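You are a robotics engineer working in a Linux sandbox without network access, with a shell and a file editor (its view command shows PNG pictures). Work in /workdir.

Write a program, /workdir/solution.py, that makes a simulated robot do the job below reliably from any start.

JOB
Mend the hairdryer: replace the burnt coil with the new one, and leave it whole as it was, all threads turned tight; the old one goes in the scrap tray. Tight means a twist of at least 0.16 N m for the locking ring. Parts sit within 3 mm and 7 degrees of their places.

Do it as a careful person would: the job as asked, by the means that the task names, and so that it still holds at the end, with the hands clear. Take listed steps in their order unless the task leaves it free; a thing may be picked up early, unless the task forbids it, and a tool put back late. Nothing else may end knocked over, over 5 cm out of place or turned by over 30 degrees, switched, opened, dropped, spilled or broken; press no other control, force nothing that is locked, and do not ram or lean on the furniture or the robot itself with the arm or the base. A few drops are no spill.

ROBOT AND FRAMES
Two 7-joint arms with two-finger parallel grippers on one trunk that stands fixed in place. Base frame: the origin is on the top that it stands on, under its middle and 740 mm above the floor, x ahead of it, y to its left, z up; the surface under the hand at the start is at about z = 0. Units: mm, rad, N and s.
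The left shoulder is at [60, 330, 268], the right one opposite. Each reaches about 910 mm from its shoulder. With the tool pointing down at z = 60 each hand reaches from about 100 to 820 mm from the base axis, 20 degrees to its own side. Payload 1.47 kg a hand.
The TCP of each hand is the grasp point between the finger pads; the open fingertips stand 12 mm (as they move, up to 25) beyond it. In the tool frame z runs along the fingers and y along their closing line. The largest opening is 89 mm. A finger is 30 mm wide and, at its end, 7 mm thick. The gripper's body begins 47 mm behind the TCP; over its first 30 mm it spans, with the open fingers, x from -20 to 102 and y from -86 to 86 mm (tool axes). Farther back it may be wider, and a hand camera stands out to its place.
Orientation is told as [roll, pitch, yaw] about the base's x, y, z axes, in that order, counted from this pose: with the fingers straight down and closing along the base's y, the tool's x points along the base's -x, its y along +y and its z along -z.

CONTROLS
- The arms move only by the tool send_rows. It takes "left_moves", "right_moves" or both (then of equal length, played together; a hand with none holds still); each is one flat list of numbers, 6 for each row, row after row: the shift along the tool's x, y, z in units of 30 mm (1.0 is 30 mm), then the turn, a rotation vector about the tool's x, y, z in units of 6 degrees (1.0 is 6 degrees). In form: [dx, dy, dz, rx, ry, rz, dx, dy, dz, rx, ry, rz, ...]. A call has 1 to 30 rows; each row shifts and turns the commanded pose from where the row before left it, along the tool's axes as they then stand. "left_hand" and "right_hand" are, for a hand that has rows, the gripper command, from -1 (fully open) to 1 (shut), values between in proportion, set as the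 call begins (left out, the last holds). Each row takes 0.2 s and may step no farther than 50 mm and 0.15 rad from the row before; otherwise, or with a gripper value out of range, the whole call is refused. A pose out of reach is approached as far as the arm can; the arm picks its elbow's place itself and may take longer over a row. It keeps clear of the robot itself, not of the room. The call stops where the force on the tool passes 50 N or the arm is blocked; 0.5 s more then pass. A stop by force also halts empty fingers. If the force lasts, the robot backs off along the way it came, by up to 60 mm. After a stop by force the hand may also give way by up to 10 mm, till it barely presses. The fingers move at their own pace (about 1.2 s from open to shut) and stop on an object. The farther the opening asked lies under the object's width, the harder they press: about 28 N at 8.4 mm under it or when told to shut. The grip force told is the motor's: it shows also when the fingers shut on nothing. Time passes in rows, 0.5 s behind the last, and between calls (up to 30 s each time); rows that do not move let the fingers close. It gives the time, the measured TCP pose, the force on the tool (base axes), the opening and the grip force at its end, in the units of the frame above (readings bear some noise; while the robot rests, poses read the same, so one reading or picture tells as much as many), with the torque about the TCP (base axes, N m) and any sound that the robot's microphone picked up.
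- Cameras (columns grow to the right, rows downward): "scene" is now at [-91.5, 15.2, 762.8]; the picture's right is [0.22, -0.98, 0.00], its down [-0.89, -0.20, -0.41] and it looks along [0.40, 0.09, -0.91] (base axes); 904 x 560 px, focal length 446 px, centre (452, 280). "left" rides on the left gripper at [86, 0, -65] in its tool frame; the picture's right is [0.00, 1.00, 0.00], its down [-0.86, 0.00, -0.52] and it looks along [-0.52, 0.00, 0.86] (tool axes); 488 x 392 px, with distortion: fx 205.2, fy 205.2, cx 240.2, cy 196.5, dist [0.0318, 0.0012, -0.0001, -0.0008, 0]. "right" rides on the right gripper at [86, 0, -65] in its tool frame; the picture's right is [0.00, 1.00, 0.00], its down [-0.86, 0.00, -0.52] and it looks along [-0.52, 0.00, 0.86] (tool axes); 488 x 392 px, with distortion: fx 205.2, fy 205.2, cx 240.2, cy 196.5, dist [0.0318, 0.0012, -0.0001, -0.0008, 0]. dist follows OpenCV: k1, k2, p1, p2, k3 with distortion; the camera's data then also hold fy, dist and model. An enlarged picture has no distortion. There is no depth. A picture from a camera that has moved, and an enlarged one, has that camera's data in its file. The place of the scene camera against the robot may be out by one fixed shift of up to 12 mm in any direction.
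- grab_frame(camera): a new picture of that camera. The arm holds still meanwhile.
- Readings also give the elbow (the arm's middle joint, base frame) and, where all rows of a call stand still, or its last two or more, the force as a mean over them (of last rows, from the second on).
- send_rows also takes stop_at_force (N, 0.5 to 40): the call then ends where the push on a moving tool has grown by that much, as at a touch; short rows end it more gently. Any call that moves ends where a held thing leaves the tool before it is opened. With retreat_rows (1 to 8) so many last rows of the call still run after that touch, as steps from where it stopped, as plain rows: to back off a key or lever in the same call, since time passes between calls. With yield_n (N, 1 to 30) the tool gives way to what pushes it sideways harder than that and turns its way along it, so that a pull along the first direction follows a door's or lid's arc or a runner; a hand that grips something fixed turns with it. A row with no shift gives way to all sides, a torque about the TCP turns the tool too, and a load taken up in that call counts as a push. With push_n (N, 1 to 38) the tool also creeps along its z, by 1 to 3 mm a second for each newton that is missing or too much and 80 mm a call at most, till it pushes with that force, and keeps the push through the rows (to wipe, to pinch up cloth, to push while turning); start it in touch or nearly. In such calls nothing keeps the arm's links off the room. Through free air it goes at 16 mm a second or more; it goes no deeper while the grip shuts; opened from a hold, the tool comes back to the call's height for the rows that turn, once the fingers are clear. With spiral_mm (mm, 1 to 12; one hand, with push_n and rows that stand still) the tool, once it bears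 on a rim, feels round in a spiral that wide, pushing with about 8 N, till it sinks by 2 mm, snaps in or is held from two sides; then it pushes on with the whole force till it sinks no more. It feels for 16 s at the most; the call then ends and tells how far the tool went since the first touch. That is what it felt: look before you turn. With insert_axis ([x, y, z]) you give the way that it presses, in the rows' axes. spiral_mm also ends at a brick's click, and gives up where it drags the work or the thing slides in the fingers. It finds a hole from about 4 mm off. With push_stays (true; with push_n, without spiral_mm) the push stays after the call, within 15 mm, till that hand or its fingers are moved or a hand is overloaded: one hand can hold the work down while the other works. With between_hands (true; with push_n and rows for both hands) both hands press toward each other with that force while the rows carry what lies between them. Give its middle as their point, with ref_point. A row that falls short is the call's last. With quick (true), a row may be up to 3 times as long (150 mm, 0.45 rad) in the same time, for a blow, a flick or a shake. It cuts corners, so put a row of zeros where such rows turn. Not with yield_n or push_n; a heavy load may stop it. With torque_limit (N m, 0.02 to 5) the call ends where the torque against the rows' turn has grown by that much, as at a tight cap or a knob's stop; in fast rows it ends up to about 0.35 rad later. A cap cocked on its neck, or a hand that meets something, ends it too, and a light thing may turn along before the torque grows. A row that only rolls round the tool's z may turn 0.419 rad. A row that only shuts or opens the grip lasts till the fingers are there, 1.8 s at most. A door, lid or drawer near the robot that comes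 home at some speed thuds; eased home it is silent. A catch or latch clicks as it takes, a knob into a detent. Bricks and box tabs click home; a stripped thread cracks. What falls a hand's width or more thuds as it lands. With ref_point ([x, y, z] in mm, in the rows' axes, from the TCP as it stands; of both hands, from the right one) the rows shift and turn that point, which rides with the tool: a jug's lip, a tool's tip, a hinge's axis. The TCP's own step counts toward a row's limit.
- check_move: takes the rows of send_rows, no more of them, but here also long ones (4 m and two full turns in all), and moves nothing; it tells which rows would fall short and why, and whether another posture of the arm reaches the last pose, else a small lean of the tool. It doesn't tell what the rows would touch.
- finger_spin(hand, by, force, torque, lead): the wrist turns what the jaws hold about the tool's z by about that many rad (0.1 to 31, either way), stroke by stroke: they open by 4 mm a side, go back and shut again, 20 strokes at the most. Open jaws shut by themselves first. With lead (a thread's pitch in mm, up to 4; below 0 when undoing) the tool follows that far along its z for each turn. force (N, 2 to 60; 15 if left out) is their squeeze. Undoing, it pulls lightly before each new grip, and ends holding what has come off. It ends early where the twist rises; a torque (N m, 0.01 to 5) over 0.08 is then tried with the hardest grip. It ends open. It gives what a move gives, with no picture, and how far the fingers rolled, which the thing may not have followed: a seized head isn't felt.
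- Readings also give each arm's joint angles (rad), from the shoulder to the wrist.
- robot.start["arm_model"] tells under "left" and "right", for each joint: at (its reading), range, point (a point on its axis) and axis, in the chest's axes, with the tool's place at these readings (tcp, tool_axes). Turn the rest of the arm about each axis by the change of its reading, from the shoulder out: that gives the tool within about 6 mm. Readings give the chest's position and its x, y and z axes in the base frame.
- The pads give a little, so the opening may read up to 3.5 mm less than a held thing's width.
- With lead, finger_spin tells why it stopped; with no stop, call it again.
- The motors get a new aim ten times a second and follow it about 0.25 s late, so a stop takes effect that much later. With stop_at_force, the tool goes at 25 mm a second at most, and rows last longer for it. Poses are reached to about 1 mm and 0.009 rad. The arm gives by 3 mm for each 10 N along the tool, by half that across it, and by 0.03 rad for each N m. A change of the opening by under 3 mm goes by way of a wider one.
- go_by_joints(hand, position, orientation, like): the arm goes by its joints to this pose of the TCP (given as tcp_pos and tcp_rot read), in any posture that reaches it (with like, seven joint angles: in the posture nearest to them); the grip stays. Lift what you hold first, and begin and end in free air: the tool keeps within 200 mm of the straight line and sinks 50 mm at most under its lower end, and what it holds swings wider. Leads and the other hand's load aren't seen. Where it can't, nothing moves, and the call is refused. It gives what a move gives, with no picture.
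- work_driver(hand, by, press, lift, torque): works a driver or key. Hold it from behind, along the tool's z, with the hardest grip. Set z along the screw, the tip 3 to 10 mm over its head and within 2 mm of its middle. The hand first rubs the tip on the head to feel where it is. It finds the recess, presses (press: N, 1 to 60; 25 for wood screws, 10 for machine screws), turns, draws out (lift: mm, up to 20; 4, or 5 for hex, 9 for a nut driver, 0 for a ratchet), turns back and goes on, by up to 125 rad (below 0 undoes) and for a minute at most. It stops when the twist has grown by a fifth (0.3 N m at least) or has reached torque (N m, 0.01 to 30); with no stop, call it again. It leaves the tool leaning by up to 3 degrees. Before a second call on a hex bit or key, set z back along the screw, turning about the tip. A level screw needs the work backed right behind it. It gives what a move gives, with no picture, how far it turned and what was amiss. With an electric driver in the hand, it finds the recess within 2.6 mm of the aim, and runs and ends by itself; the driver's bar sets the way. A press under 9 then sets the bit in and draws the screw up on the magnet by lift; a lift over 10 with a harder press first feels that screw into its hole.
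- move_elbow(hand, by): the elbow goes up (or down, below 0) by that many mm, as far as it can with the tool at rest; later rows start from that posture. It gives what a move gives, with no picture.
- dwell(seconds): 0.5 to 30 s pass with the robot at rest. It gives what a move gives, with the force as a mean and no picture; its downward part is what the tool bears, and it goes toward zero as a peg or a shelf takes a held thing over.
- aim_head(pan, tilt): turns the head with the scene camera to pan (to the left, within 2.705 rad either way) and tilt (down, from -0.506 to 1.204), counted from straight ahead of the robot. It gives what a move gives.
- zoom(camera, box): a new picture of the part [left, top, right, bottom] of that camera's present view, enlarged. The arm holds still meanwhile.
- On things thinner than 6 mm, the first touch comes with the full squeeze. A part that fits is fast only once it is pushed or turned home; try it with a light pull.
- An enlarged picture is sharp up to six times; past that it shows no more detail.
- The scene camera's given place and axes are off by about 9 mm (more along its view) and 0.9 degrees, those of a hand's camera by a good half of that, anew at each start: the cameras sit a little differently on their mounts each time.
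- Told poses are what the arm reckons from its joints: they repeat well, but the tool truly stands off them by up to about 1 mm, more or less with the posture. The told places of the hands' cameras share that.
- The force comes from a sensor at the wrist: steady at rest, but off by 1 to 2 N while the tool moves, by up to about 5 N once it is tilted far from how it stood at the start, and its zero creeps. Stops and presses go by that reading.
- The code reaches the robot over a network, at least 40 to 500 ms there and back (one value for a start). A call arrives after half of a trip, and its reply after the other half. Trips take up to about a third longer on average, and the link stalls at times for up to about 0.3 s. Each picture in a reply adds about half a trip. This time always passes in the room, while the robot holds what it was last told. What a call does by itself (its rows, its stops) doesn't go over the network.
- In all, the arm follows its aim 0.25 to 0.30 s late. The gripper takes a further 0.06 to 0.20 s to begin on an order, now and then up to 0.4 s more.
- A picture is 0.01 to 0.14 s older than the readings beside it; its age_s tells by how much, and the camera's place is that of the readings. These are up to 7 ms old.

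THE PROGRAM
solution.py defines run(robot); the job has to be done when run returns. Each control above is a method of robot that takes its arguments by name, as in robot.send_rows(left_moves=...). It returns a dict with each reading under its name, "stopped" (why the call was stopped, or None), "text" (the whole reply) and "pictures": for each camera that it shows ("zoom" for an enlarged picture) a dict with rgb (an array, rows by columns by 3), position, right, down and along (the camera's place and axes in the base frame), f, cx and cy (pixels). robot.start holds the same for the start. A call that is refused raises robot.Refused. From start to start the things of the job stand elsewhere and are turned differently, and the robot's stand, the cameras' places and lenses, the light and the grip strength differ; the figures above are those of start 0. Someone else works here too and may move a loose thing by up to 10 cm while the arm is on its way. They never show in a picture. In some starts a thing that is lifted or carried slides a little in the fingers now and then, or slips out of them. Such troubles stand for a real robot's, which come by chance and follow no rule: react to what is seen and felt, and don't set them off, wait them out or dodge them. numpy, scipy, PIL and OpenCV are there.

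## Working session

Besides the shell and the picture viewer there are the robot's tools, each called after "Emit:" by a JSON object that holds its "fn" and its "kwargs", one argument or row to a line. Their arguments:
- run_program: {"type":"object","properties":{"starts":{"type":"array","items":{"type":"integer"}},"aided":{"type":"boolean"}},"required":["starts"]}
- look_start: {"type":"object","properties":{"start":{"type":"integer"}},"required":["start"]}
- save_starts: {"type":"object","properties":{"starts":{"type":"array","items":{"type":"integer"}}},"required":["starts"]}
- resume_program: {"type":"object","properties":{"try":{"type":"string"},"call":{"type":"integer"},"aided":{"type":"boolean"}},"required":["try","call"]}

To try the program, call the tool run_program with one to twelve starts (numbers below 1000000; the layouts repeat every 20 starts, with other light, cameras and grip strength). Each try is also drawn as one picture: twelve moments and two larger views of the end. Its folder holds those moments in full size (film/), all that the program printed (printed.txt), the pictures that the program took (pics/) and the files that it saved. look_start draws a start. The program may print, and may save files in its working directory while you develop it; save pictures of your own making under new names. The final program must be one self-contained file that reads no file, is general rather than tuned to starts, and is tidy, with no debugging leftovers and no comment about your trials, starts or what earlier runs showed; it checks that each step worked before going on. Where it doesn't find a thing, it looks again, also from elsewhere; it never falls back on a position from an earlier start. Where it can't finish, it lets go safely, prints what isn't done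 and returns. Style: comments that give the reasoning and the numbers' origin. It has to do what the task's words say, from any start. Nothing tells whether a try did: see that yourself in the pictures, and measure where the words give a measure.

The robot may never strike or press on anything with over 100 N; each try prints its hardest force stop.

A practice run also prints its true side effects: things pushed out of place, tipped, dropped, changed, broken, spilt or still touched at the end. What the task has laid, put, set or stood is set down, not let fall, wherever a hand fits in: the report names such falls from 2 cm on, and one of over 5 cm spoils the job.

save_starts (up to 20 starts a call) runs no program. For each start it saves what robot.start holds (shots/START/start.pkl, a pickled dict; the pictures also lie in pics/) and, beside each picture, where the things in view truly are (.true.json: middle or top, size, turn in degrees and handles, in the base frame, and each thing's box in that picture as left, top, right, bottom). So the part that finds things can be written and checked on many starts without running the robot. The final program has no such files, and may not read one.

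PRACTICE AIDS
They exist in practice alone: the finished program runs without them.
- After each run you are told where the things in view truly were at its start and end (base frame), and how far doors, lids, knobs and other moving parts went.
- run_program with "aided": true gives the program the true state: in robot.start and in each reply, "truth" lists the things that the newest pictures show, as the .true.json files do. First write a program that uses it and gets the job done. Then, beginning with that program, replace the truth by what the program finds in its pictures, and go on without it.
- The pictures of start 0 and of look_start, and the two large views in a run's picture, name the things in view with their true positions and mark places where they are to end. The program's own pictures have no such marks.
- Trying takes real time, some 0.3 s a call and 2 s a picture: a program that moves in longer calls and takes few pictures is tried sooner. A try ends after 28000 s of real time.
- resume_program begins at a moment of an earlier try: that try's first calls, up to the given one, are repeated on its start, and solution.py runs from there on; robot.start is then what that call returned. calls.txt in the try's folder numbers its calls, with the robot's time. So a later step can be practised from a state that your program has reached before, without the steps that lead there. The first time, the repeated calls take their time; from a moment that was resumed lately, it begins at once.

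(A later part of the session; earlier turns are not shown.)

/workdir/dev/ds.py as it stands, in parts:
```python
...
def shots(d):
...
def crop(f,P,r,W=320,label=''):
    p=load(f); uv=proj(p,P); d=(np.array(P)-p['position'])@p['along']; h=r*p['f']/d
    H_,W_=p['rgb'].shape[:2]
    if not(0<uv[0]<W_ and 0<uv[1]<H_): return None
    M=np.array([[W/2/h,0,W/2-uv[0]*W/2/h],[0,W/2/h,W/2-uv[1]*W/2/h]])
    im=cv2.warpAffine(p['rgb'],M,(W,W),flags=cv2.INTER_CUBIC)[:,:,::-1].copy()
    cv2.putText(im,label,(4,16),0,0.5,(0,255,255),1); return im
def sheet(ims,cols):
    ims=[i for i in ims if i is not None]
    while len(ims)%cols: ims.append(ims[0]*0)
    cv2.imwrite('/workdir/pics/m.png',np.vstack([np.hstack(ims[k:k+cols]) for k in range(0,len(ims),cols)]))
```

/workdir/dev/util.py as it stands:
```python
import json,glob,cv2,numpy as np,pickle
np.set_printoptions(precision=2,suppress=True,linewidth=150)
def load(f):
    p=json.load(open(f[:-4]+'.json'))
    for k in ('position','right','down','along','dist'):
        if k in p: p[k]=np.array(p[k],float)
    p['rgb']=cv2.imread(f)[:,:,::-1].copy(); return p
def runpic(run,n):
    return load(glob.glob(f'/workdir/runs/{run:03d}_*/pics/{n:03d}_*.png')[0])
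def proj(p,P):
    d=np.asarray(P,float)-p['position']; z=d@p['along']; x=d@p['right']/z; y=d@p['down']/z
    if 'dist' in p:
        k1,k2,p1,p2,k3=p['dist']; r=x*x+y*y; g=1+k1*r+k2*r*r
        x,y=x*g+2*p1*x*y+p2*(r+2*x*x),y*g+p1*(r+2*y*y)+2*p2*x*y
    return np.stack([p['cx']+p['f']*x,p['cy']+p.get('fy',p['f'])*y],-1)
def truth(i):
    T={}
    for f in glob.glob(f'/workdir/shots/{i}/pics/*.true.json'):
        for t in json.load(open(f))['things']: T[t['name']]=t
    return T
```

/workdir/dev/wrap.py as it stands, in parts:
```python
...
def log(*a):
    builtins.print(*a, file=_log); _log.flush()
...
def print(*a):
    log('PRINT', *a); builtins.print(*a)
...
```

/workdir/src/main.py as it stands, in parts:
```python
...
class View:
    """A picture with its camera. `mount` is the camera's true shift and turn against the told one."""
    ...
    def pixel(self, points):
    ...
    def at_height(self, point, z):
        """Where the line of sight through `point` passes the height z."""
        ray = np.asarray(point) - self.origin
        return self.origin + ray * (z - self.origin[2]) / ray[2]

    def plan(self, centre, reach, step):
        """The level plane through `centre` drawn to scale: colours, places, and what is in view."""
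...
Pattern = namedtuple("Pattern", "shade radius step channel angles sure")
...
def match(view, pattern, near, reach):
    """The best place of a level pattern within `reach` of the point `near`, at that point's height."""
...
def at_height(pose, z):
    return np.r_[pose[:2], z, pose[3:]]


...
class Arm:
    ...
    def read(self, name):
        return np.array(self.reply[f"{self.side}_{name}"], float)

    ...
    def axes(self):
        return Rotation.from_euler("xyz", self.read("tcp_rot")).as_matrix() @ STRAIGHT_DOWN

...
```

```bash
cd /workdir && sed -n 900,1365p src/main.py
```

```text
def pieces(part):
    return GROUPS.get(part, (part,))


def starting(sequence):
    """The parts that are made of the first of these pieces, or the first few; the tallest first."""
    return [part for part in (*GROUPS, sequence[0]) if pieces(part) == sequence[:len(pieces(part))]]


def best_first(options):
    possible = [option for option in options if option[0] is not None]
    return [option[2:] for option in sorted(possible, key=lambda option: -option[0] - option[1])]


def coil_at(view, top):
    """Both coils have the same star, but green is over blue by about 25 in clean mica and by 3 in soot."""
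    rgb = view.plan(top, 15, 1)[0]
    return NEW_COIL if np.percentile(rgb[..., 1] - rgb[..., 2], 85) > 11 else OLD_COIL


def round_about(xy, distance):
    return [xy[:2] + distance * heading(direction) for direction in range(0, 360, 60)]


def tray_in(view, near, reach):
    """The scrap tray is the one large red rectangle."""
    plan = Plan(view, np.r_[near[:2], TRAY_RIM], reach)
    for blob in plan.blobs(plan.red > 0.5, 6000, join=9):
        tray = rectangle(blob)
        if abs(tray[1] - TRAY_LENGTH) < 25 and abs(tray[2] - TRAY_WIDTH) < 25:
            return tray
    return None


def small_warm_things(view):
    """Middles of copper, gold or orange things of a coil's size that stand on bare table."""
    plan = Plan(view, WORK_AREA[0] + [0, 0, NEW_COIL.top / 2], WORK_AREA[1])
    for blob in plan.blobs(plan.warm > 0.45, 400, join=9):
        distance = np.linalg.norm(plan.points[..., :2] - blob.mean(axis=0), axis=-1)
        around = plan.warm[(distance > 40) & (distance < 55)]
        if len(blob) * plan.STEP ** 2 < 5000 and (around < 0.1).mean() > 0.3:
            yield blob.mean(axis=0)


# ---------------------------------------------------------------------------------------- the ring

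class Ring:
    """Turns the locking ring stroke by stroke.

    It lies too deep under the shell's top to be gripped from above. Leaning by 52 degrees, the palm
    just clears the shell and the camera the table, and the whole hand swings round the dryer's axis.
    """
    WIDTH, LEAN, GRIP_HEIGHT = 62, 52, 75
    THREAD, PITCH = 3 * 360, 3.0  # three turns from tight to free
    TIGHT = 0.4  # well over the 0.16 that is asked: the wrist's reading is only good to about 0.1

    def __init__(self, bench):
        self.bench, self.arm = bench, bench.arm
        self.undone = 0  # degrees from tight
        self.low = self.high = None  # the sides, seen from the axis, between which the hand swings

    @property
    def side(self):
        return self.arm.pose[3] - 180

    def pose(self, side, undone):
        rise = np.clip(undone, 0, self.THREAD) / 360 * self.PITCH * 0.9  # lags a little: never pulls
        grip = np.r_[self.bench.axis, self.GRIP_HEIGHT + rise, side + 180, self.LEAN]
        return drawn_back(grip, 9)  # the pads' middle is 9 ahead of the TCP

    def arc(self, start, end, holding=False, step=7.0):
        sides = np.linspace(start, end, max(int(np.ceil(abs(end - start) / step)), 1) + 1)[1:]
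        return [self.pose(side, self.undone + holding * (side - start)) for side in sides]

    def over_dryer(self, side):
        return np.r_[self.bench.axis, SHELL.seat + SHELL.top + CLOSE, side + 180, 0]

    def take_stance(self):
        """Choose the arc for the strokes and put the open jaws round the ring."""
        bench, arm = self.bench, self.arm
        runs = [[]]
        # Within 65 degrees of the side opposite the handle the fingers keep off handle and switch.
        for side in wrap(bench.handle + 180) + np.arange(-65, 66, 5):
            pose = self.pose(side, 0)
            if room([pose, drawn_back(pose, 60)], hand_balls(self.WIDTH + 14), bench.loose_things()) > CLEARANCE:
                runs[-1].append(side)
            else:
                runs.append([])
        sides = max(runs, key=len)
        arm.set_gap(self.WIDTH + 14)
        for high in sides[:5:-2]:
            self.low, self.high = max(sides[0], high - 90), high
            middle = (self.low + high) / 2
            grip = self.pose(middle, self.undone)
            # The elbow may settle otherwise in the real strokes, so the check goes 8 degrees farther.
            strokes = self.arc(middle, high + 8, step=15) + self.arc(high + 8, self.low, step=15)
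            if arm.can_follow([drawn_back(grip, 130), grip] + strokes):
                bench.travel(self.over_dryer(middle))
                if (arm.move(drawn_back(grip, 130)) or arm.move(drawn_back(grip, 40))
                        or arm.move(grip, step=5, stop_at_force=10)):
                    raise Trouble("something is in the way to the ring")
                return
        raise Trouble("there is no room to turn the ring")

    def swing(self, end, holding=False, step=7.0, **options):
        """Swing to that side. Where the arm's reach ends first, the arc is cut short for good."""
        start = self.side
        stop = self.arm.follow(self.arc(start, end, holding, step), loaded=holding, **options)
        self.undone += holding * (self.side - start)
        if stop != OUT_OF_REACH:
            return stop
        self.low, self.high = (self.low, self.side - 8) if end > start else (self.side + 8, self.high)
        if self.high - self.low < 20:
            raise Trouble("the arm cannot swing round the ring")
        return None

    def open_and_swing(self, side):
        if self.arm.gap_asked < self.WIDTH:
            self.arm.set_gap(self.WIDTH + 12)
        if self.swing(side):
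            raise Trouble("the open hand meets something beside the ring")

    def close(self, squeeze=6):
        """6 mm under the width gives about 17 N: the fingers slip before they could harm the thread."""
        self.arm.set_gap(self.WIDTH - squeeze)
        if abs(self.arm.gap - self.WIDTH + 1.5) > 2.5:
            raise Trouble("the jaws do not get hold of the ring")

    def leave(self):
        arm = self.arm
        self.open_and_swing((self.low + self.high) / 2)
        clear = self.over_dryer(self.side) + [0, 0, 20, 0, 0]
        if arm.move(drawn_back(arm.pose, 130), step=25) or arm.move(clear):
            raise Trouble("the hand cannot get away from the ring")

    def is_free(self):
        """Pull the gripped ring up by 3 mm. On its thread it stays and the arm gives instead."""
        arm = self.arm
        pose, height, force = arm.pose, arm.position[2], arm.read("wrist_force")[2]
        arm.move(pose + [0, 0, 3, 0, 0], loaded=True)
        if arm.position[2] - height > 1.5 and force - arm.read("wrist_force")[2] < 3.5:
            return True  # let go, it settles on the thread's start by itself
        arm.move(pose, loaded=True, stop_at_force=15)
        return False

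    def turn_out(self):
        while self.undone < self.THREAD + 720:
            self.open_and_swing(self.low)
            self.close()
            stop = self.swing(self.high, holding=True)
            if stop:
                raise Trouble(f"the ring does not turn: {stop}")
            if self.undone >= self.THREAD and self.is_free():
                self.undone = self.THREAD
                return
        raise Trouble("the ring does not come off")

    def twist(self):
        """The torque on the hand about the dryer's axis."""
        (x, y), force = (self.arm.position[:2] - self.bench.axis) / 1000, self.arm.read("wrist_force")
        return self.arm.read("ft_torque")[2] + x * force[1] - y * force[0]

    def twist_home(self):
        """Creep on by single degrees and read the twist at rest; returns it once the ring is tight.
        A stop by torque comes late and jerks the hand back, so it cannot serve as the last word."""
        self.open_and_swing((self.low + self.high) / 2 + 15)
        zero = self.twist()
        self.close(7)
        for _ in range(30):
            self.swing(self.side - 1, holding=True)
            if self.twist() - zero > self.TIGHT:
                return self.twist() - zero
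        return None

    def turn_in(self):
        while self.undone > -360:
            self.open_and_swing(self.high)
            self.close()
            step = 7.0 if self.undone > self.high - self.low + 60 else 3.0  # slowly toward the end
            twist = self.swing(self.low, True, step, torque_limit=0.3) and self.twist_home()
            if twist:
                return twist
        return None

    def undo(self):
        self.take_stance()
        self.turn_out()
        self.leave()

    def do_up(self):
        self.take_stance()
        for _ in range(2):
            twist = self.turn_in()
            if twist and self.undone < 120:  # 1 mm of travel; if it is fast any earlier, the thread has crossed
                self.leave()
                return twist
            if twist:
                self.turn_out()
        raise Trouble("the ring does not run home on its thread")


# ---------------------------------------------------------------------------------------- the job

class Job:
    def __init__(self, robot):
        self.bench = Bench(robot)
        self.arm = self.bench.arm
        self.ring = Ring(self.bench)
        self.turned = defaultdict(float)  # each part's turn against its way in the dryer
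        self.old_facing = 0  # how the burnt coil's plates stood
        self.taken_yaw = None  # the hand's yaw when it took the held part

    def steps(self):
        return [("look over the bench", self.bench.survey),
                ("undo the locking ring", self.open_up),
                ("take off the rear shell", partial(self.persist, self.set_aside, SHELL)),
                ("take out fan, motor and heat shield", partial(self.persist, self.set_aside, STACK)),
                ("put the burnt coil in the scrap tray", partial(self.persist, self.scrap, OLD_COIL)),
                ("fit the new coil", partial(self.persist, self.fit, NEW_COIL)),
                ("put back heat shield, motor and fan", partial(self.persist, self.fit, STACK)),
                ("put on the rear shell", partial(self.persist, self.fit, SHELL)),
                ("tighten the locking ring", self.close_up)]

    def open_up(self):
        self.ring.undo()
        self.bench.look_round()

    def close_up(self):
        bench = self.bench
        bench.look_round()
        twist = self.ring.do_up()
        if not (bench.look_for(SHELL, bench.feet[SHELL], 20) and bench.is_seated(SHELL)):
            raise Trouble("the rear shell does not sit right under the ring")
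        print(f"The locking ring took a twist of {twist:.2f} N m.")
        bench.travel(LOOKOUT)

    def persist(self, work, whole):
        """Work on, each time from where things were last seen, till nothing is left to do."""
        for _ in range(16):
            try:
                if work(whole):
                    return
            except Mishap as mishap:
                print(f"Once more: {mishap}.")
                self.recover(whole)
        raise Trouble(f"the {whole.name} cannot be brought to its place")

    def set_aside(self, whole):
        bench = self.bench
        for part in reversed(bench.parts_of(whole)):
            if bench.in_dryer(part):
                self.carry(bench.find([part], [bench.feet[part]]), bench.free_spots(part))
                return False
        return True

    def fit(self, whole):
        bench = self.bench
        base = bench.axis
        for part in bench.parts_of(whole):
            if not bench.is_seated(part):
                self.carry(bench.find([part], [bench.feet[part]]), [np.r_[base, part.seat]])
                return False
            base = bench.feet[part][:2]  # each has some play, and the next has to meet it where it is
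        return True

    def scrap(self, coil):
        """The tray may be moved at any time, so only a fresh look at both counts as success."""
        bench = self.bench
        bench.find_tray(bench.tray[0])
        bench.find([coil], [bench.feet[coil]])
        if bench.in_tray(bench.feet[coil]):
            return True
        self.carry(coil, bench.tray_spots())
        return False

    def carry(self, part, places):
        """Take the part from where it was just seen to one of the places, and see that it stands there.
        A slanting grip only serves to get it into the open, where it can be taken from above."""
        bench = self.bench
        upright = part not in bench.toppled
        self.take(part, *(self.line_up(part) if upright else self.line_up_toppled(part)))
        direct = bench.hold.lean == 0 and (upright or part is OLD_COIL)
        foot = self.put(places if direct else bench.free_spots(part))
        if direct and upright and not bench.look_for(part, foot, 20):
            raise Mishap(f"the {part.name} does not stand as it was put")

    def line_up(self, part):
        """Bring the open hand before the part and look once more; returns the pose and hold to take it."""
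        bench, foot = self.bench, self.bench.feet[part]
        self.arm.set_gap(part.width + 24)
        grip = bench.approach(bench.grips(part, foot, [Hold(part.width, part.hold, lean) for lean in LEANS]),
                              lambda pose: drawn_back(pose, part.top - part.hold + CLOSE))
        if grip is None:
            raise Trouble(f"the {part.name} is out of reach")
        if not bench.look_for(part, foot, 20):
            raise Mishap(f"the {part.name} is no longer where it was")
        return np.r_[bench.feet[part][:2], grip[0][2:]], grip[1]

    def line_up_toppled(self, part):
        grip = self.bench.approach(self.bench.side_grips(part), lambda pose: drawn_back(pose, 70))
        if grip is None:
            raise Trouble(f"the {part.name} lies where the hand cannot take it")
        self.arm.set_gap(grip[1].width + 16)
        return grip

    def take(self, part, grip, hold):
        bench, arm = self.bench, self.arm
        opening, before = arm.gap_asked, drawn_back(grip, np.linalg.norm(arm.pose[:3] - grip[:3]) - 8)
        blocked = arm.move(before) or arm.move(grip, step=5, stop_at_force=5)
        if not blocked:
            arm.set_gap(hold.width - 11)  # the full squeeze
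        if blocked or abs(arm.gap - hold.width) > 2.5:
            arm.set_gap(opening)
            arm.move(before, step=15)
            bench.failed_grips.append(grip)
            raise Mishap(f"the jaws did not get hold of the {part.name}")
        inside = bench.in_dryer(part)
        if part is OLD_COIL and inside:
            self.old_facing = bench.facing[part]
        if part is NEW_COIL:
            self.turned[part] = bench.facing[part] - self.old_facing
        bench.held, bench.hold, self.taken_yaw = part, hold, grip[3]
        clear = at_height(grip, inside * bench.dryer_height() + part.depth)
        if grip[4] and not arm.can_follow(straight(grip, clear, 5)):
            clear = before  # close to the robot's body, only the way that the hand came is open
        stop = arm.move(clear, step=5, stop_at_force=12)
        bench.check_hold()
        if stop:
            self.lower_and_open()
            raise Mishap(f"the {part.name} caught on its way up")

    def put(self, places):
        """Set the held part down at the first of these places that can be reached; returns that place."""
        bench, arm = self.bench, self.arm
        part, hold = bench.held, bench.hold
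        for foot in places:
            inside = foot[2] == part.seat
            over = (bench.dryer_height() if inside else foot[2]) + part.depth + 3
            best_yaw = self.taken_yaw - inside * self.turned[part]  # as it was, and no needless turning
            if part is not OLD_COIL and hold.height == LYING_HOLD:  # foot to the shoulder: easiest to stand up
                best_yaw = self.taken_yaw - bench.facing[part] + bearing(SHOULDER - foot[:2])
            grip = bench.approach(bench.grips(part, foot, [hold], best_yaw), partial(at_height, z=over))
            if grip is not None:
                break
        else:
            raise Trouble(f"there is no place in reach for the {part.name}")
        pose = grip[0]
        if not self.lower(part, pose, inside):
            if not inside:
                bench.bystanders.append(post(foot, 25, 60))
            self.put(bench.free_spots(part))
            raise Mishap(f"the {part.name} met something on its way down")
        if part in (STACK, FANLESS) and not self.has_shield(foot):
            raise Mishap("the heat shield has slid out from under the motor")
        arm.set_gap(hold.width + 24)
        bench.held, bench.feet[part] = None, foot
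        self.turned[part] += pose[3] - self.taken_yaw
        arm.move(np.r_[foot[:2], foot[2] + part.top + CLOSE, pose[3], 0], step=15)
        return foot

    def lower(self, part, pose, inside):
        """Go down till the part bears on something; returns whether that is where it should."""
        arm = self.arm
        for feels_left in range(3 * inside, -1, -1):
            arm.move(at_height(arm.pose, pose[2] - 4), step=3, stop_at_force=4)
            self.bench.check_hold()
            # It may have slid in the fingers. On the table, whatever could be in the way is 30 high or more.
            if arm.position[2] < pose[2] + (part.snag if inside else max(part.snag, 26)):
                return True
            if feels_left:
                arm.feel_for_hole(6, 4)
        return False

    def has_shield(self, foot):
        """The shield stops the hand over the table, and in the dryer it hides the coil's copper."""
        if foot[2] != STACK.seat:
            return self.arm.position[2] > foot[2] + STACK.hold - 2.5
        side = np.r_[foot[:2] - STACK.radius * heading(self.arm.pose[3]), RIM + 14]  # toward the camera
        return np.percentile(redness(self.bench.picture("left").plan(side, 4, 0.5)[0]), 75) < 0.2

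    def lower_and_open(self):
        """Set down what the jaws hold on whatever is under it, and draw the hand off."""
        arm = self.arm
        arm.move(at_height(arm.pose, 25), step=3, stop_at_force=4)  # there the fingertips reach the table
        arm.set_gap(min(arm.gap + 24, FULL_GAP))
        self.bench.held = None
        arm.move(drawn_back(arm.pose, 70), step=15)

    def recover(self, whole):
        """After a mishap, find every piece again and empty the hand."""
        bench, arm = self.bench, self.arm
        likely = [np.r_[arm.pose[:2], 0]]
        likely += [foot for foot in map(bench.feet.pop, bench.parts_of(whole)) if foot[2] <= TRAY_FLOOR]
        seat = [np.r_[bench.axis, whole.seat]]
        caught = self.caught()
        missing = tuple(piece for piece in pieces(whole) if piece not in pieces(caught))
        try:
            while missing:
                part = bench.find(starting(missing), seat + likely)
                missing, seat = missing[len(pieces(part)):], []
        finally:
            if caught:
                any(bench.hover(spot, caught.top + NEAR) for spot in bench.free_spots(caught))
                bench.feet[caught] = np.r_[arm.pose[:2], 0]
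                self.lower_and_open()
        for part in {STACK, FANLESS} & set(bench.feet):
            self.square_up(part)

    def caught(self):
        """The upper piece of the stack that has stayed in the jaws, if any. All else is let down."""
        bench, arm = self.bench, self.arm
        part, bench.held = bench.held, None
        if part and arm.gap > arm.gap_asked + 3:
            if part in GROUPS:
                only_fan = FAN in pieces(part) and arm.gap < FAN.width + 1
                return FAN if only_fan else starting(pieces(part)[1:])[0]
            self.lower_and_open()
        return None

    def square_up(self, part):
        """After a fall the motor may sit cocked in the shield's mouth. With the palm on its shaft, closing
        the jaws from one side after another works it home; the palm then sinks 3 mm lower."""
        bench, arm = self.bench, self.arm
        foot = np.r_[bench.axis, part.seat] if bench.in_dryer(part) else bench.feet[part]
        for twist in (135, 225, 165, 255, 105, 195) * 2:
            arm.set_gap(part.width + 24)
            grips = bench.grips(part, foot, [Hold(part.width, PALM_ON_STACK, 0)],
                                bearing(foot[:2] - SHOULDER) + twist)
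            grip = bench.approach(grips, partial(at_height, z=foot[2] + part.top + CLOSE))
            if grip is None:
                return
            arm.move(drawn_back(grip[0], -4), step=3, stop_at_force=5)
            if not 1.5 < arm.position[2] - grip[0][2] < 12:
                return
            arm.set_gap(part.width - 8)
        arm.set_gap(part.width + 24)

    def let_go(self):
        """Leave nothing in the hand and the hand clear, however far the job has come."""
        bench, arm = self.bench, self.arm
        if bench.held:
            try:
                self.put(bench.free_spots(bench.held))
            except Trouble:
                if bench.held:
                    self.lower_and_open()
        arm.set_gap(min(arm.gap + 14, FULL_GAP))
        if arm.pose[2] < 200:
            arm.move(drawn_back(arm.pose, 130), step=10, stop_at_force=15)


def run(robot):
    job = Job(robot)
    steps = job.steps()
    try:
        while steps:
            steps[0][1]()
            steps.pop(0)
        print("The hairdryer is mended, and the burnt coil is in the scrap tray.")
    except (Trouble, robot.Refused) as trouble:
        print(f"Stopped: {trouble}.")
        print("Not done: " + "; ".join(name for name, _ in steps) + ".")
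        try:
            job.let_go()
        except (Trouble, robot.Refused) as further:
            print(f"The hand could not be drawn clear: {further}.")
```

```bash
cd /workdir && cat dev/ds.py dev/e4.py dev/t8.py dev/wrap.py dev/ed.py dev/build.sh
```

```text
"""Pictures of a run with the truth that was logged beside them."""
import sys,re; sys.path.insert(0,'/workdir/dev')
from util import *
def shots(d):
    d='/workdir/runs/'+d
    L=open(d+'/log.txt').read().split('\n')
    zs=sorted(glob.glob(d+'/pics/*_zoom.png'),key=lambda f:int(f.split('/')[-1].split('_')[0]))
    k=-1; cur=None; out=[]
    for l in L:
        if m:=re.match(r'\[(\d+)\] zoom (\S+) .*camera\': \'(\w+)',l):
            k+=1; cur=dict(n=int(m[1]),ctx=m[2],cam=m[3],f=zs[k] if k<len(zs) else None,truth={},match=[]); out.append(cur)
        elif l.startswith('['): cur=None
        elif cur and (m:=re.match(r'\s+truth (.*?) (\[.*?\]) (\[.*?\]) yaw (\S+) tilt (\S+)',l)): cur['truth'][m[1]]=(np.array(eval(m[2])),eval(m[4]),eval(m[5]))
        elif cur and l.strip().startswith('match'): cur['match'].append(l.strip())
    return out
def crop(f,P,r,W=320,label=''):
    p=load(f); uv=proj(p,P); d=(np.array(P)-p['position'])@p['along']; h=r*p['f']/d
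    H_,W_=p['rgb'].shape[:2]
    if not(0<uv[0]<W_ and 0<uv[1]<H_): return None
    M=np.array([[W/2/h,0,W/2-uv[0]*W/2/h],[0,W/2/h,W/2-uv[1]*W/2/h]])
    im=cv2.warpAffine(p['rgb'],M,(W,W),flags=cv2.INTER_CUBIC)[:,:,::-1].copy()
    cv2.putText(im,label,(4,16),0,0.5,(0,255,255),1); return im
def sheet(ims,cols):
    ims=[i for i in ims if i is not None]
    while len(ims)%cols: ims.append(ims[0]*0)
    cv2.imwrite('/workdir/pics/m.png',np.vstack([np.hstack(ims[k:k+cols]) for k in range(0,len(ims),cols)]))
exec(open('dev/ds.py').read()); exec(open('src/main.py').read())
pos=[];neg=[]
for d in ('040_start9','040_start7','037_start7','037_start8'):
    for s in shots(d):
        T=s['truth']
        if not s['f'] or 'fan motor' not in T or T['fan motor'][2]>3: continue
        c=T['fan motor'][0]
        if 'fan wheel' in T and np.linalg.norm(T['fan wheel'][0]-c)<25: continue
        v=View(load(s['f']),np.zeros(6)); P=c+[0,0,7.]; uv=v.pixel(P)
        if (uv<40).any() or (uv>v.size-40).any(): continue
        pos.append((d[-6:],s['n'],s['cam'],v,P))
for d in ('040_start3','040_start8','039_start64','039_start60'):
    for s in shots(d)[8::2]:
        if not s['f']: continue
        v=View(load(s['f']),np.zeros(6))
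        for z in (81,30):
            if v.origin[2]<z+100: continue
            P=v.at_height(v.origin+v.axes@np.r_[(v.size/2-v.centre)/v.focal,1],z); neg.append((d[-6:],s['n'],s['cam'],v,P))
print(len(pos),len(neg))
def hp(sig,c):
    def f(rgb):
        l=np.log(rgb[...,0]+20); return np.clip(l-cv2.GaussianBlur(l,(0,0),sig/0.4),-c,c)
    return f
def mk(r0,r1,r2,r3,hub=np.nan):
    def sh(x,y):
        r=np.hypot(x,y); return np.select([r<1.7,r<r0,r<r1,r<r2,r<r3],[hub,np.nan,1,np.nan,0],np.nan)
    return sh
def red(rgb): return np.log(rgb[...,0]+20)
V={'A':(mk(3,10.3,10.3,13.5),red),'A8':(mk(7.5,10.3,10.3,13),red),'Ahub':(mk(3,10.3,10.3,13.5,0),red),
   'hp2':(mk(8,10.3,10.3,12.6),hp(2,.1)),'hp2hub':(mk(8,10.3,10.3,12.6,0),hp(2,.1)),'hp3':(mk(7,10.3,10.3,13.5),hp(3,.12)),'hp1.5':(mk(8.5,10.1,10.9,12.5),hp(1.5,.07)),'hp4':(mk(3,10.3,10.3,14,0),hp(4,.15))}
for k,(sh,ch) in V.items():
    p=Pattern(sh,14,0.4,ch,(0,),0)
    a={c:np.array([match(v,p,P,25).score for _,_,cam,v,P in pos if cam==c]) for c in ('left','scene')}
    b={c:np.array([match(v,p,P,90).score for _,_,cam,v,P in neg if cam==c]) for c in ('left','scene')}
    print(k,*[f'| {c} pos {np.percentile(a[c],[0,10,50])} neg {np.percentile(b[c],[50,90,100])}' for c in a])


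# ---- test: let the carried stack fall on purpose somewhere on its way, and see the program recover
class Dropper:
    """Opens the jaws for a moment once the held part has gone a given distance."""
    def __init__(s, r):
        s._r = r; s.start = r.start; s.Refused = r.Refused; s.job = None; s.left = None; s.wide = 3; s.lifted = False
    def __getattr__(s, name): return getattr(s._r, name)
    def send_rows(s, **kw):
        if s.left is not None and s.job.bench.held and 'left_hand' not in kw and 'push_n' not in kw:
            m = kw['left_moves']; pos, axes = s.job.arm.aim
            for k in range(0, len(m), 6):
                pos = pos + axes @ m[k:k + 3] * 30; axes = axes @ rotation(np.radians(np.array(m[k + 3:k + 6]) * 6))
                s.left -= np.linalg.norm(m[k:k + 3]) * 30
                if s.left < 0:
                    s.left = None
                    r = s._r.send_rows(**{**kw, 'left_moves': m[:k + 6]})
                    if r['stopped']: return r
                    arm = s.job.arm
                    log('TEST drop', s.job.bench.held.name, 'at', pos.round(), 'wide', s.wide)
                    s._r.send_rows(left_moves=[0.] * 6, left_hand=1 - 2 * (arm.gap + s.wide) / 89)
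                    r = s._r.send_rows(left_moves=[0.] * 6, left_hand=1 - 2 * arm.gap_asked / 89)
                    log('TEST   gap', r['left_finger_gap'])
                    return s._r.send_rows(**{**kw, 'left_moves': m[k + 6:]}) if m[k + 6:] else r
        return s._r.send_rows(**kw)
def _state(robot, names=('heat shield', 'fan motor', 'fan wheel')):
    T = {t['name']: t for c in ('scene', 'left') for t in robot._r._r.grab_frame(camera=c).get('truth', [])}
    return ' '.join(f"{k[-6:]}{[round(v) for v in T[k]['centre']]}t{T[k]['tilt']}" for k in names if k in T)
def _test(robot):
    job = robot.job = Job(robot); bench, arm = job.bench, job.arm
    for name, step in job.steps()[:6]: step()
    rng = np.random.default_rng(int(robot.start['pictures']['scene']['rgb'].sum()) % 9973)
    recover = job.recover
    def told(whole):
        log('TEST   fell', _state(robot)); recover(whole)
        log('TEST   found', [(p.name, bench.feet[p].round().tolist(), p in bench.toppled) for p in bench.parts_of(whole)], _state(robot))
    job.recover = told
    for k in range(ROUNDS):
        work = job.fit if k % 2 == 0 else job.set_aside
        if work == job.set_aside:
            for p in bench.parts_of(STACK): del bench.feet[p]
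            bench.feet[STACK] = np.r_[bench.axis, 49]
        whole = STACK in bench.feet
        robot.left = rng.uniform(15, 330) if whole else None; robot.wide = rng.choice(WIDE)
        log('TEST', k, work.__name__, robot.left)
        t = arm.reply['clock']
        try: job.persist(work, STACK)
        finally: log('TEST   ->', round(arm.reply['clock'] - t), 's', _state(robot))
ROUNDS, WIDE = 5, [3]
def run(robot):
    try: _test(Dropper(Spy(robot)))
    except Exception:
        log(traceback.format_exc()); builtins.print(traceback.format_exc()[-150:])


# ---- development wrapper (not part of the final file)
import builtins, traceback, sys, time as _time
np.set_printoptions(precision=2, suppress=True, linewidth=200)
_log = open('log.txt', 'w')
def log(*a):
    builtins.print(*a, file=_log); _log.flush()
class Spy:
    def __init__(s, r):
        s._r = r; s.start = r.start; s.Refused = r.Refused; s.n = 0
    def __getattr__(s, name):
        f = getattr(s._r, name)
        def call(**kw):
            who = [fr.name for fr in traceback.extract_stack()[:-1] if fr.name not in ('call', 'follow', 'move', 'run', 'mend', '<genexpr>', 'persist', 'carry', '<module>', 'wrapped', '_run', '<lambda>', '_run_code', '_run_module_as_main', 'run_path', '_run_module_code')][-3:]
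            try: r = f(**kw)
            except Exception as e:
                log('REFUSED', name, who, e); raise
            s.n += 1
            o = {k: v for k, v in kw.items() if not k.endswith('_moves')}
            if name == 'check_move':
                log(f'[{s.n}] check', '/'.join(who), r['text'][:160].replace('\n', ' | '))
            elif name in ('zoom', 'grab_frame'):
                log(f'[{s.n}] {name}', '/'.join(who), o)
                for t in r.get('truth', []) or []:
                    if t['name'] not in ('leaflet', 'jam pot', 'scrap'): log('        truth', t['name'], t.get('centre'), t.get('size'), 'yaw', t.get('yaw'), 'tilt', t.get('tilt'), t.get('foot_top_z'))
            else:
                n = len(kw.get('left_moves', kw.get('right_moves', []))) // 6
                ex = [l for l in r['text'].split('\n') if not l.startswith(('left_', 'right_', 'clock', 'chest', 'head', 'stops so', 'left joints', 'right joints', 'stopped in'))]
                log(f"[{s.n}] {'/'.join(who)} n={n}", {k: (round(v, 2) if isinstance(v, float) else v) for k, v in o.items()} or '', f"t={r['clock']}", np.array(r['left_tcp_pos']), np.degrees(r['left_tcp_rot']).round(1), 'F', r['left_wrist_force'], 'T', r['left_ft_torque'], 'gap', r['left_finger_gap'], r['left_grasp_force'], 'STOP ' + str(r['stopped'])[:200] if r['stopped'] else '', ' | '.join(ex)[:600])
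            return r
        return call
def _trace(name):
    f = globals()[name]
    def wrapped(*a, **k):
        h = f(*a, **k)
        if traceback.extract_stack()[-2].name not in ('<genexpr>',): log('      ', name, next((k for k, v in globals().items() if v is a[1]), 'other'), f'{h.score:.2f}', h.point, h.angle)
        return h
    globals()[name] = wrapped
_trace('match'); _trace('match_by_size')
def print(*a):
    log('PRINT', *a); builtins.print(*a)
_run = run
def run(robot):
    try: _run(Spy(robot))
    except Exception:
        log(traceback.format_exc()); raise
s=open('/workdir/src/main.py').read()
def rep(a,b):
    global s
    assert s.count(a)==1,(s.count(a),a)
    s=s.replace(a,b)
def cut(a,b,new):
    global s
    assert s.count(a)==1,(s.count(a),a)
    i=s.index(a); j=s.index(b,i)
    s=s[:i]+new+s[j:]
def save(): open('/workdir/src/main.py','w').write(s)
#!/bin/bash
cd /workdir; cat src/main.py dev/wrap.py "$@" > solution.py; python3 -m py_compile solution.py
```

```bash
cd /workdir && grep -h "^TEST\|^PRINT" runs/040_*/log.txt | head -80; ls runs/040_start7 runs/040_start7/pics | head -30
```

```text
TEST 0 fit 205.87272351032198
TEST drop motor stack at [401. 204. 195.] wide 3
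TEST   gap 29.9
PRINT Once more: the motor stack slipped from the fingers.
TEST   fell shield[476, 152, 28]t180  motor[531, 156, 19]t94  wheel[552, 153, 18]t90
TEST   -> 176 s shield[476, 152, 28]t180  motor[531, 156, 19]t94  wheel[552, 153, 18]t90
TEST 0 fit 276.955256115062
TEST drop motor stack at [386. 209. 142.] wide 3
TEST   gap 37.2
PRINT Once more: the motor stack slipped from the fingers.
TEST   fell shield[386, 208, 77]t0  motor[385, 207, 123]t0  wheel[386, 207, 138]t1
TEST   found [('shield with the motor', [385.0, 208.0, 49.0], False), ('fan', [335.0, 318.0, 0.0], False)] shield[386, 208, 77]t0  motor[385, 207, 123]t0  wheel[333, 317, 8]t0
TEST   -> 100 s shield[386, 208, 77]t0  motor[385, 207, 123]t0  wheel[385, 207, 138]t0
TEST 1 set_aside 28.954142406782942
TEST drop motor stack at [385. 208. 136.] wide 3
TEST   gap 37.6
PRINT Once more: the motor stack slipped from the fingers.
TEST   fell shield[386, 207, 77]t0  motor[385, 207, 123]t0  wheel[385, 208, 175]t0
TEST   found [('shield with the motor', [385.0, 208.0, 49.0], False), ('fan', [335.0, 318.0, 0.0], False)] shield[386, 207, 77]t0  motor[385, 207, 123]t0  wheel[335, 319, 8]t0
TEST   -> 87 s shield[386, 207, 77]t0  motor[385, 207, 123]t0  wheel[335, 319, 8]t0
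PRINT Once more: the new coil is no longer where it was.
TEST 0 fit 131.1579628197989
TEST drop motor stack at [486. 227. 165.] wide 3
TEST   gap 30.1
PRINT Once more: the motor stack slipped from the fingers.
TEST   fell shield[509, 212, 21]t90  motor[569, 148, 22]t83  wheel[601, 138, 20]t120
TEST   -> 279 s shield[509, 212, 21]t90  motor[569, 148, 22]t83  wheel[601, 138, 20]t120
TEST 0 fit 94.0059791882541
TEST drop motor stack at [427. 153. 118.] wide 3
TEST   gap 36.5
PRINT Once more: the motor stack slipped from the fingers.
TEST   fell shield[428, 153, 28]t0  motor[427, 153, 74]t0  wheel[349, 174, 147]t0
TEST   -> 200 s shield[428, 153, 28]t0  motor[427, 153, 74]t0  wheel[295, 280, 8]t0
runs/040_start7:
calls.txt
film
film.png
log.txt
pics
printed.txt
solution.py

runs/040_start7/pics:
000_left.json
000_left.png
000_right.json
000_right.png
000_scene.json
000_scene.png
009_scene.json
009_scene.png
010_zoom.json
010_zoom.png
014_zoom.json
014_zoom.png
017_zoom.json
017_zoom.png
021_zoom.json
021_zoom.png
026_scene.json
026_scene.png
027_zoom.json
027_zoom.png
```

```bash
cd /workdir && cat > dev/e5.py <<'EOF'
exec(open('dev/ds.py').read()); exec(open('src/main.py').read())
ims=[]
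for d in ('040_start9','040_start7','037_start7','037_start8'):
    for s in shots(d):
        T=s['truth']
        if not s['f'] or 'fan motor' not in T or T['fan motor'][2]>3: continue
        c=T['fan motor'][0]
        if 'fan wheel' in T and np.linalg.norm(T['fan wheel'][0]-c)<25: continue
        im=crop(s['f'],c+[0,0,7.],40,260,f"{d[-6:]} {s['n']} {s['cam']} {s['ctx'][-14:]}")
        if im is not None: ims.append(im)
print(len(ims)); sheet(ims[:36],6)
EOF
python3 dev/e5.py
```

```text
127
```

View /workdir/pics/m.png

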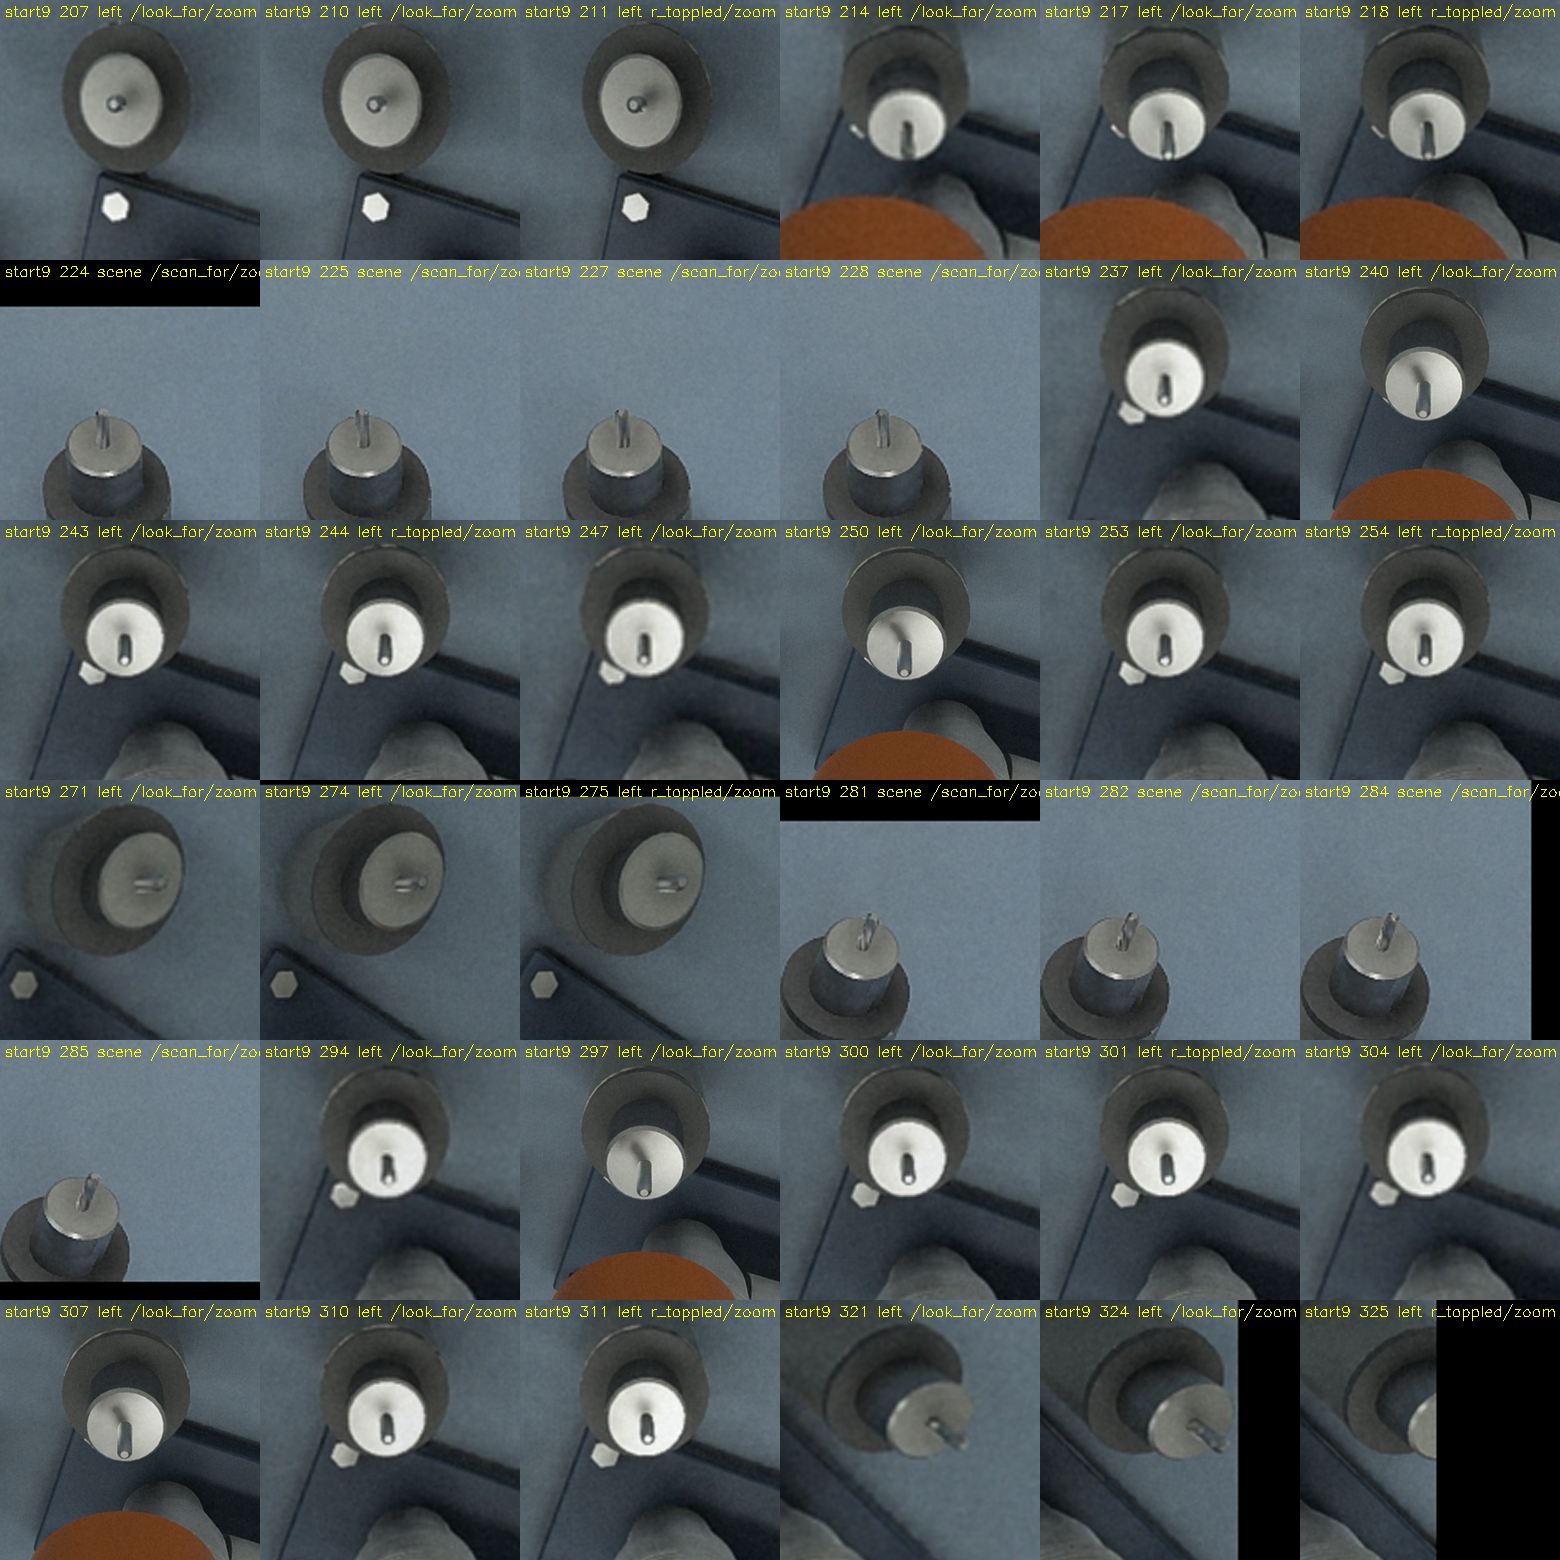

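```bash
cd /workdir && cat > dev/e4.py <<'EOF'
exec(open('dev/ds.py').read()); exec(open('src/main.py').read())
pos=[];neg=[]
for d in ('040_start9','040_start7','037_start7','037_start8'):
    for s in shots(d):
        T=s['truth']
        if not s['f'] or 'fan motor' not in T or T['fan motor'][2]>3: continue
        c=T['fan motor'][0]
        if 'fan wheel' in T and np.linalg.norm(T['fan wheel'][0]-c)<25: continue
        v=View(load(s['f']),np.zeros(6)); P=c+[0,0,7.]; uv=v.pixel(P)
        if (uv<40).any() or (uv>v.size-40).any(): continue
        pos.append((d[-6:],s['n'],s['cam'],v,P))
for d in ('040_start3','040_start8','039_start64','039_start60'):
    for s in shots(d)[8::2]:
        if not s['f']: continue
        v=View(load(s['f']),np.zeros(6))
        for z in (81,30):
            if v.origin[2]<z+100: continue
            P=v.at_height(v.origin+v.axes@np.r_[(v.size/2-v.centre)/v.focal,1],z); neg.append((d[-6:],s['n'],s['cam'],v,P))
print(len(pos),len(neg))
def hp(sig,c):
    def f(rgb):
        l=np.log(rgb[...,0]+20); return np.clip(l-cv2.GaussianBlur(l,(0,0),sig/0.4),-c,c)
    return f
def mk(r0,r1,r2,r3,hub=np.nan):
    def sh(x,y):
        r=np.hypot(x,y); return np.select([r<1.7,r<r0,r<r1,r<r2,r<r3],[hub,np.nan,1,np.nan,0],np.nan)
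    return sh
def red(rgb): return np.log(rgb[...,0]+20)
V={f'r{r}':(mk(r-3.5,r-0.5,r+0.3,r+3),red) for r in (11,11.5,12,12.5)}
V.update({f'hp{r}':(mk(r-3.5,r-0.5,r+0.3,r+3),hp(3,.15)) for r in (11.5,12)})
V.update({f'hub{r}':(mk(3,r-0.5,r+0.3,r+3,0),red) for r in (11.5,12)})
if __name__=='__main__':
  for k,(sh,ch) in V.items():
    p=Pattern(sh,16,0.4,ch,(0,),0)
    a={c:np.array([match(v,p,P,25).score for _,_,cam,v,P in pos if cam==c]) for c in ('left','scene')}
    b={c:np.array([match(v,p,P,90).score for _,_,cam,v,P in neg if cam==c]) for c in ('left','scene')}
    print(k,*[f'| {c} pos {np.percentile(a[c],[0,10,50]).round(2)} neg {np.percentile(b[c],[50,90,100]).round(2)}' for c in a])
EOF
time python3 dev/e4.py
```

```text
108 331
r11 | left pos [0.4 0.7 0.8] neg [0.5  0.71 0.96] | scene pos [0.6  0.62 0.66] neg [0.46 0.57 0.64]
r11.5 | left pos [0.38 0.75 0.87] neg [0.49 0.71 0.94] | scene pos [0.59 0.61 0.64] neg [0.46 0.57 0.61]
r12 | left pos [0.38 0.74 0.9 ] neg [0.49 0.68 0.88] | scene pos [0.56 0.58 0.63] neg [0.45 0.56 0.63]
r12.5 | left pos [0.35 0.68 0.89] neg [0.46 0.64 0.88] | scene pos [0.53 0.53 0.6 ] neg [0.44 0.57 0.65]
hp11.5 | left pos [0.42 0.74 0.81] neg [0.48 0.65 0.95] | scene pos [0.62 0.64 0.67] neg [0.39 0.57 0.77]
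hp12 | left pos [0.39 0.81 0.9 ] neg [0.49 0.6  0.88] | scene pos [0.57 0.59 0.65] neg [0.39 0.58 0.81]
hub11.5 | left pos [0.43 0.73 0.85] neg [0.54 0.71 0.8 ] | scene pos [0.57 0.6  0.64] neg [0.51 0.64 0.7 ]
hub12 | left pos [0.41 0.73 0.88] neg [0.52 0.71 0.82] | scene pos [0.56 0.58 0.62] neg [0.51 0.65 0.7 ]
real	1m20.732s
user	1m6.992s
sys	0m18.580s
```

```bash
cd /workdir && cat > dev/e6.py <<'EOF'
__name__='x'
exec(open('dev/e4.py').read())
p=Pattern(mk(8.5,11.5,12.3,15),16,0.4,hp(3,.15),(0,),0)
def im(v,P,lab):
    rgb=v.plan(P,30,0.3)[0][:,:,::-1].astype(np.uint8).copy(); cv2.putText(rgb,lab,(2,14),0,0.45,(0,255,255),1); return rgb
a=sorted(((match(v,p,P,25),d,n,cam,v,P) for d,n,cam,v,P in pos),key=lambda t:t[0].score)
b=sorted(((match(v,p,P,90),d,n,cam,v,P) for d,n,cam,v,P in neg),key=lambda t:-t[0].score)
a=[t for t in a if t[3]=='left'][:16]
sheet([im(v,P,f'P{h.score:.2f} {d} {n} {cam[0]}') for h,d,n,cam,v,P in a]+[im(v,h.point,f'N{h.score:.2f} {d} {n} {cam[0]} z{P[2]:.0f}') for h,d,n,cam,v,P in b[:32]],8)
EOF
python3 dev/e6.py
```

```text
108 331
```

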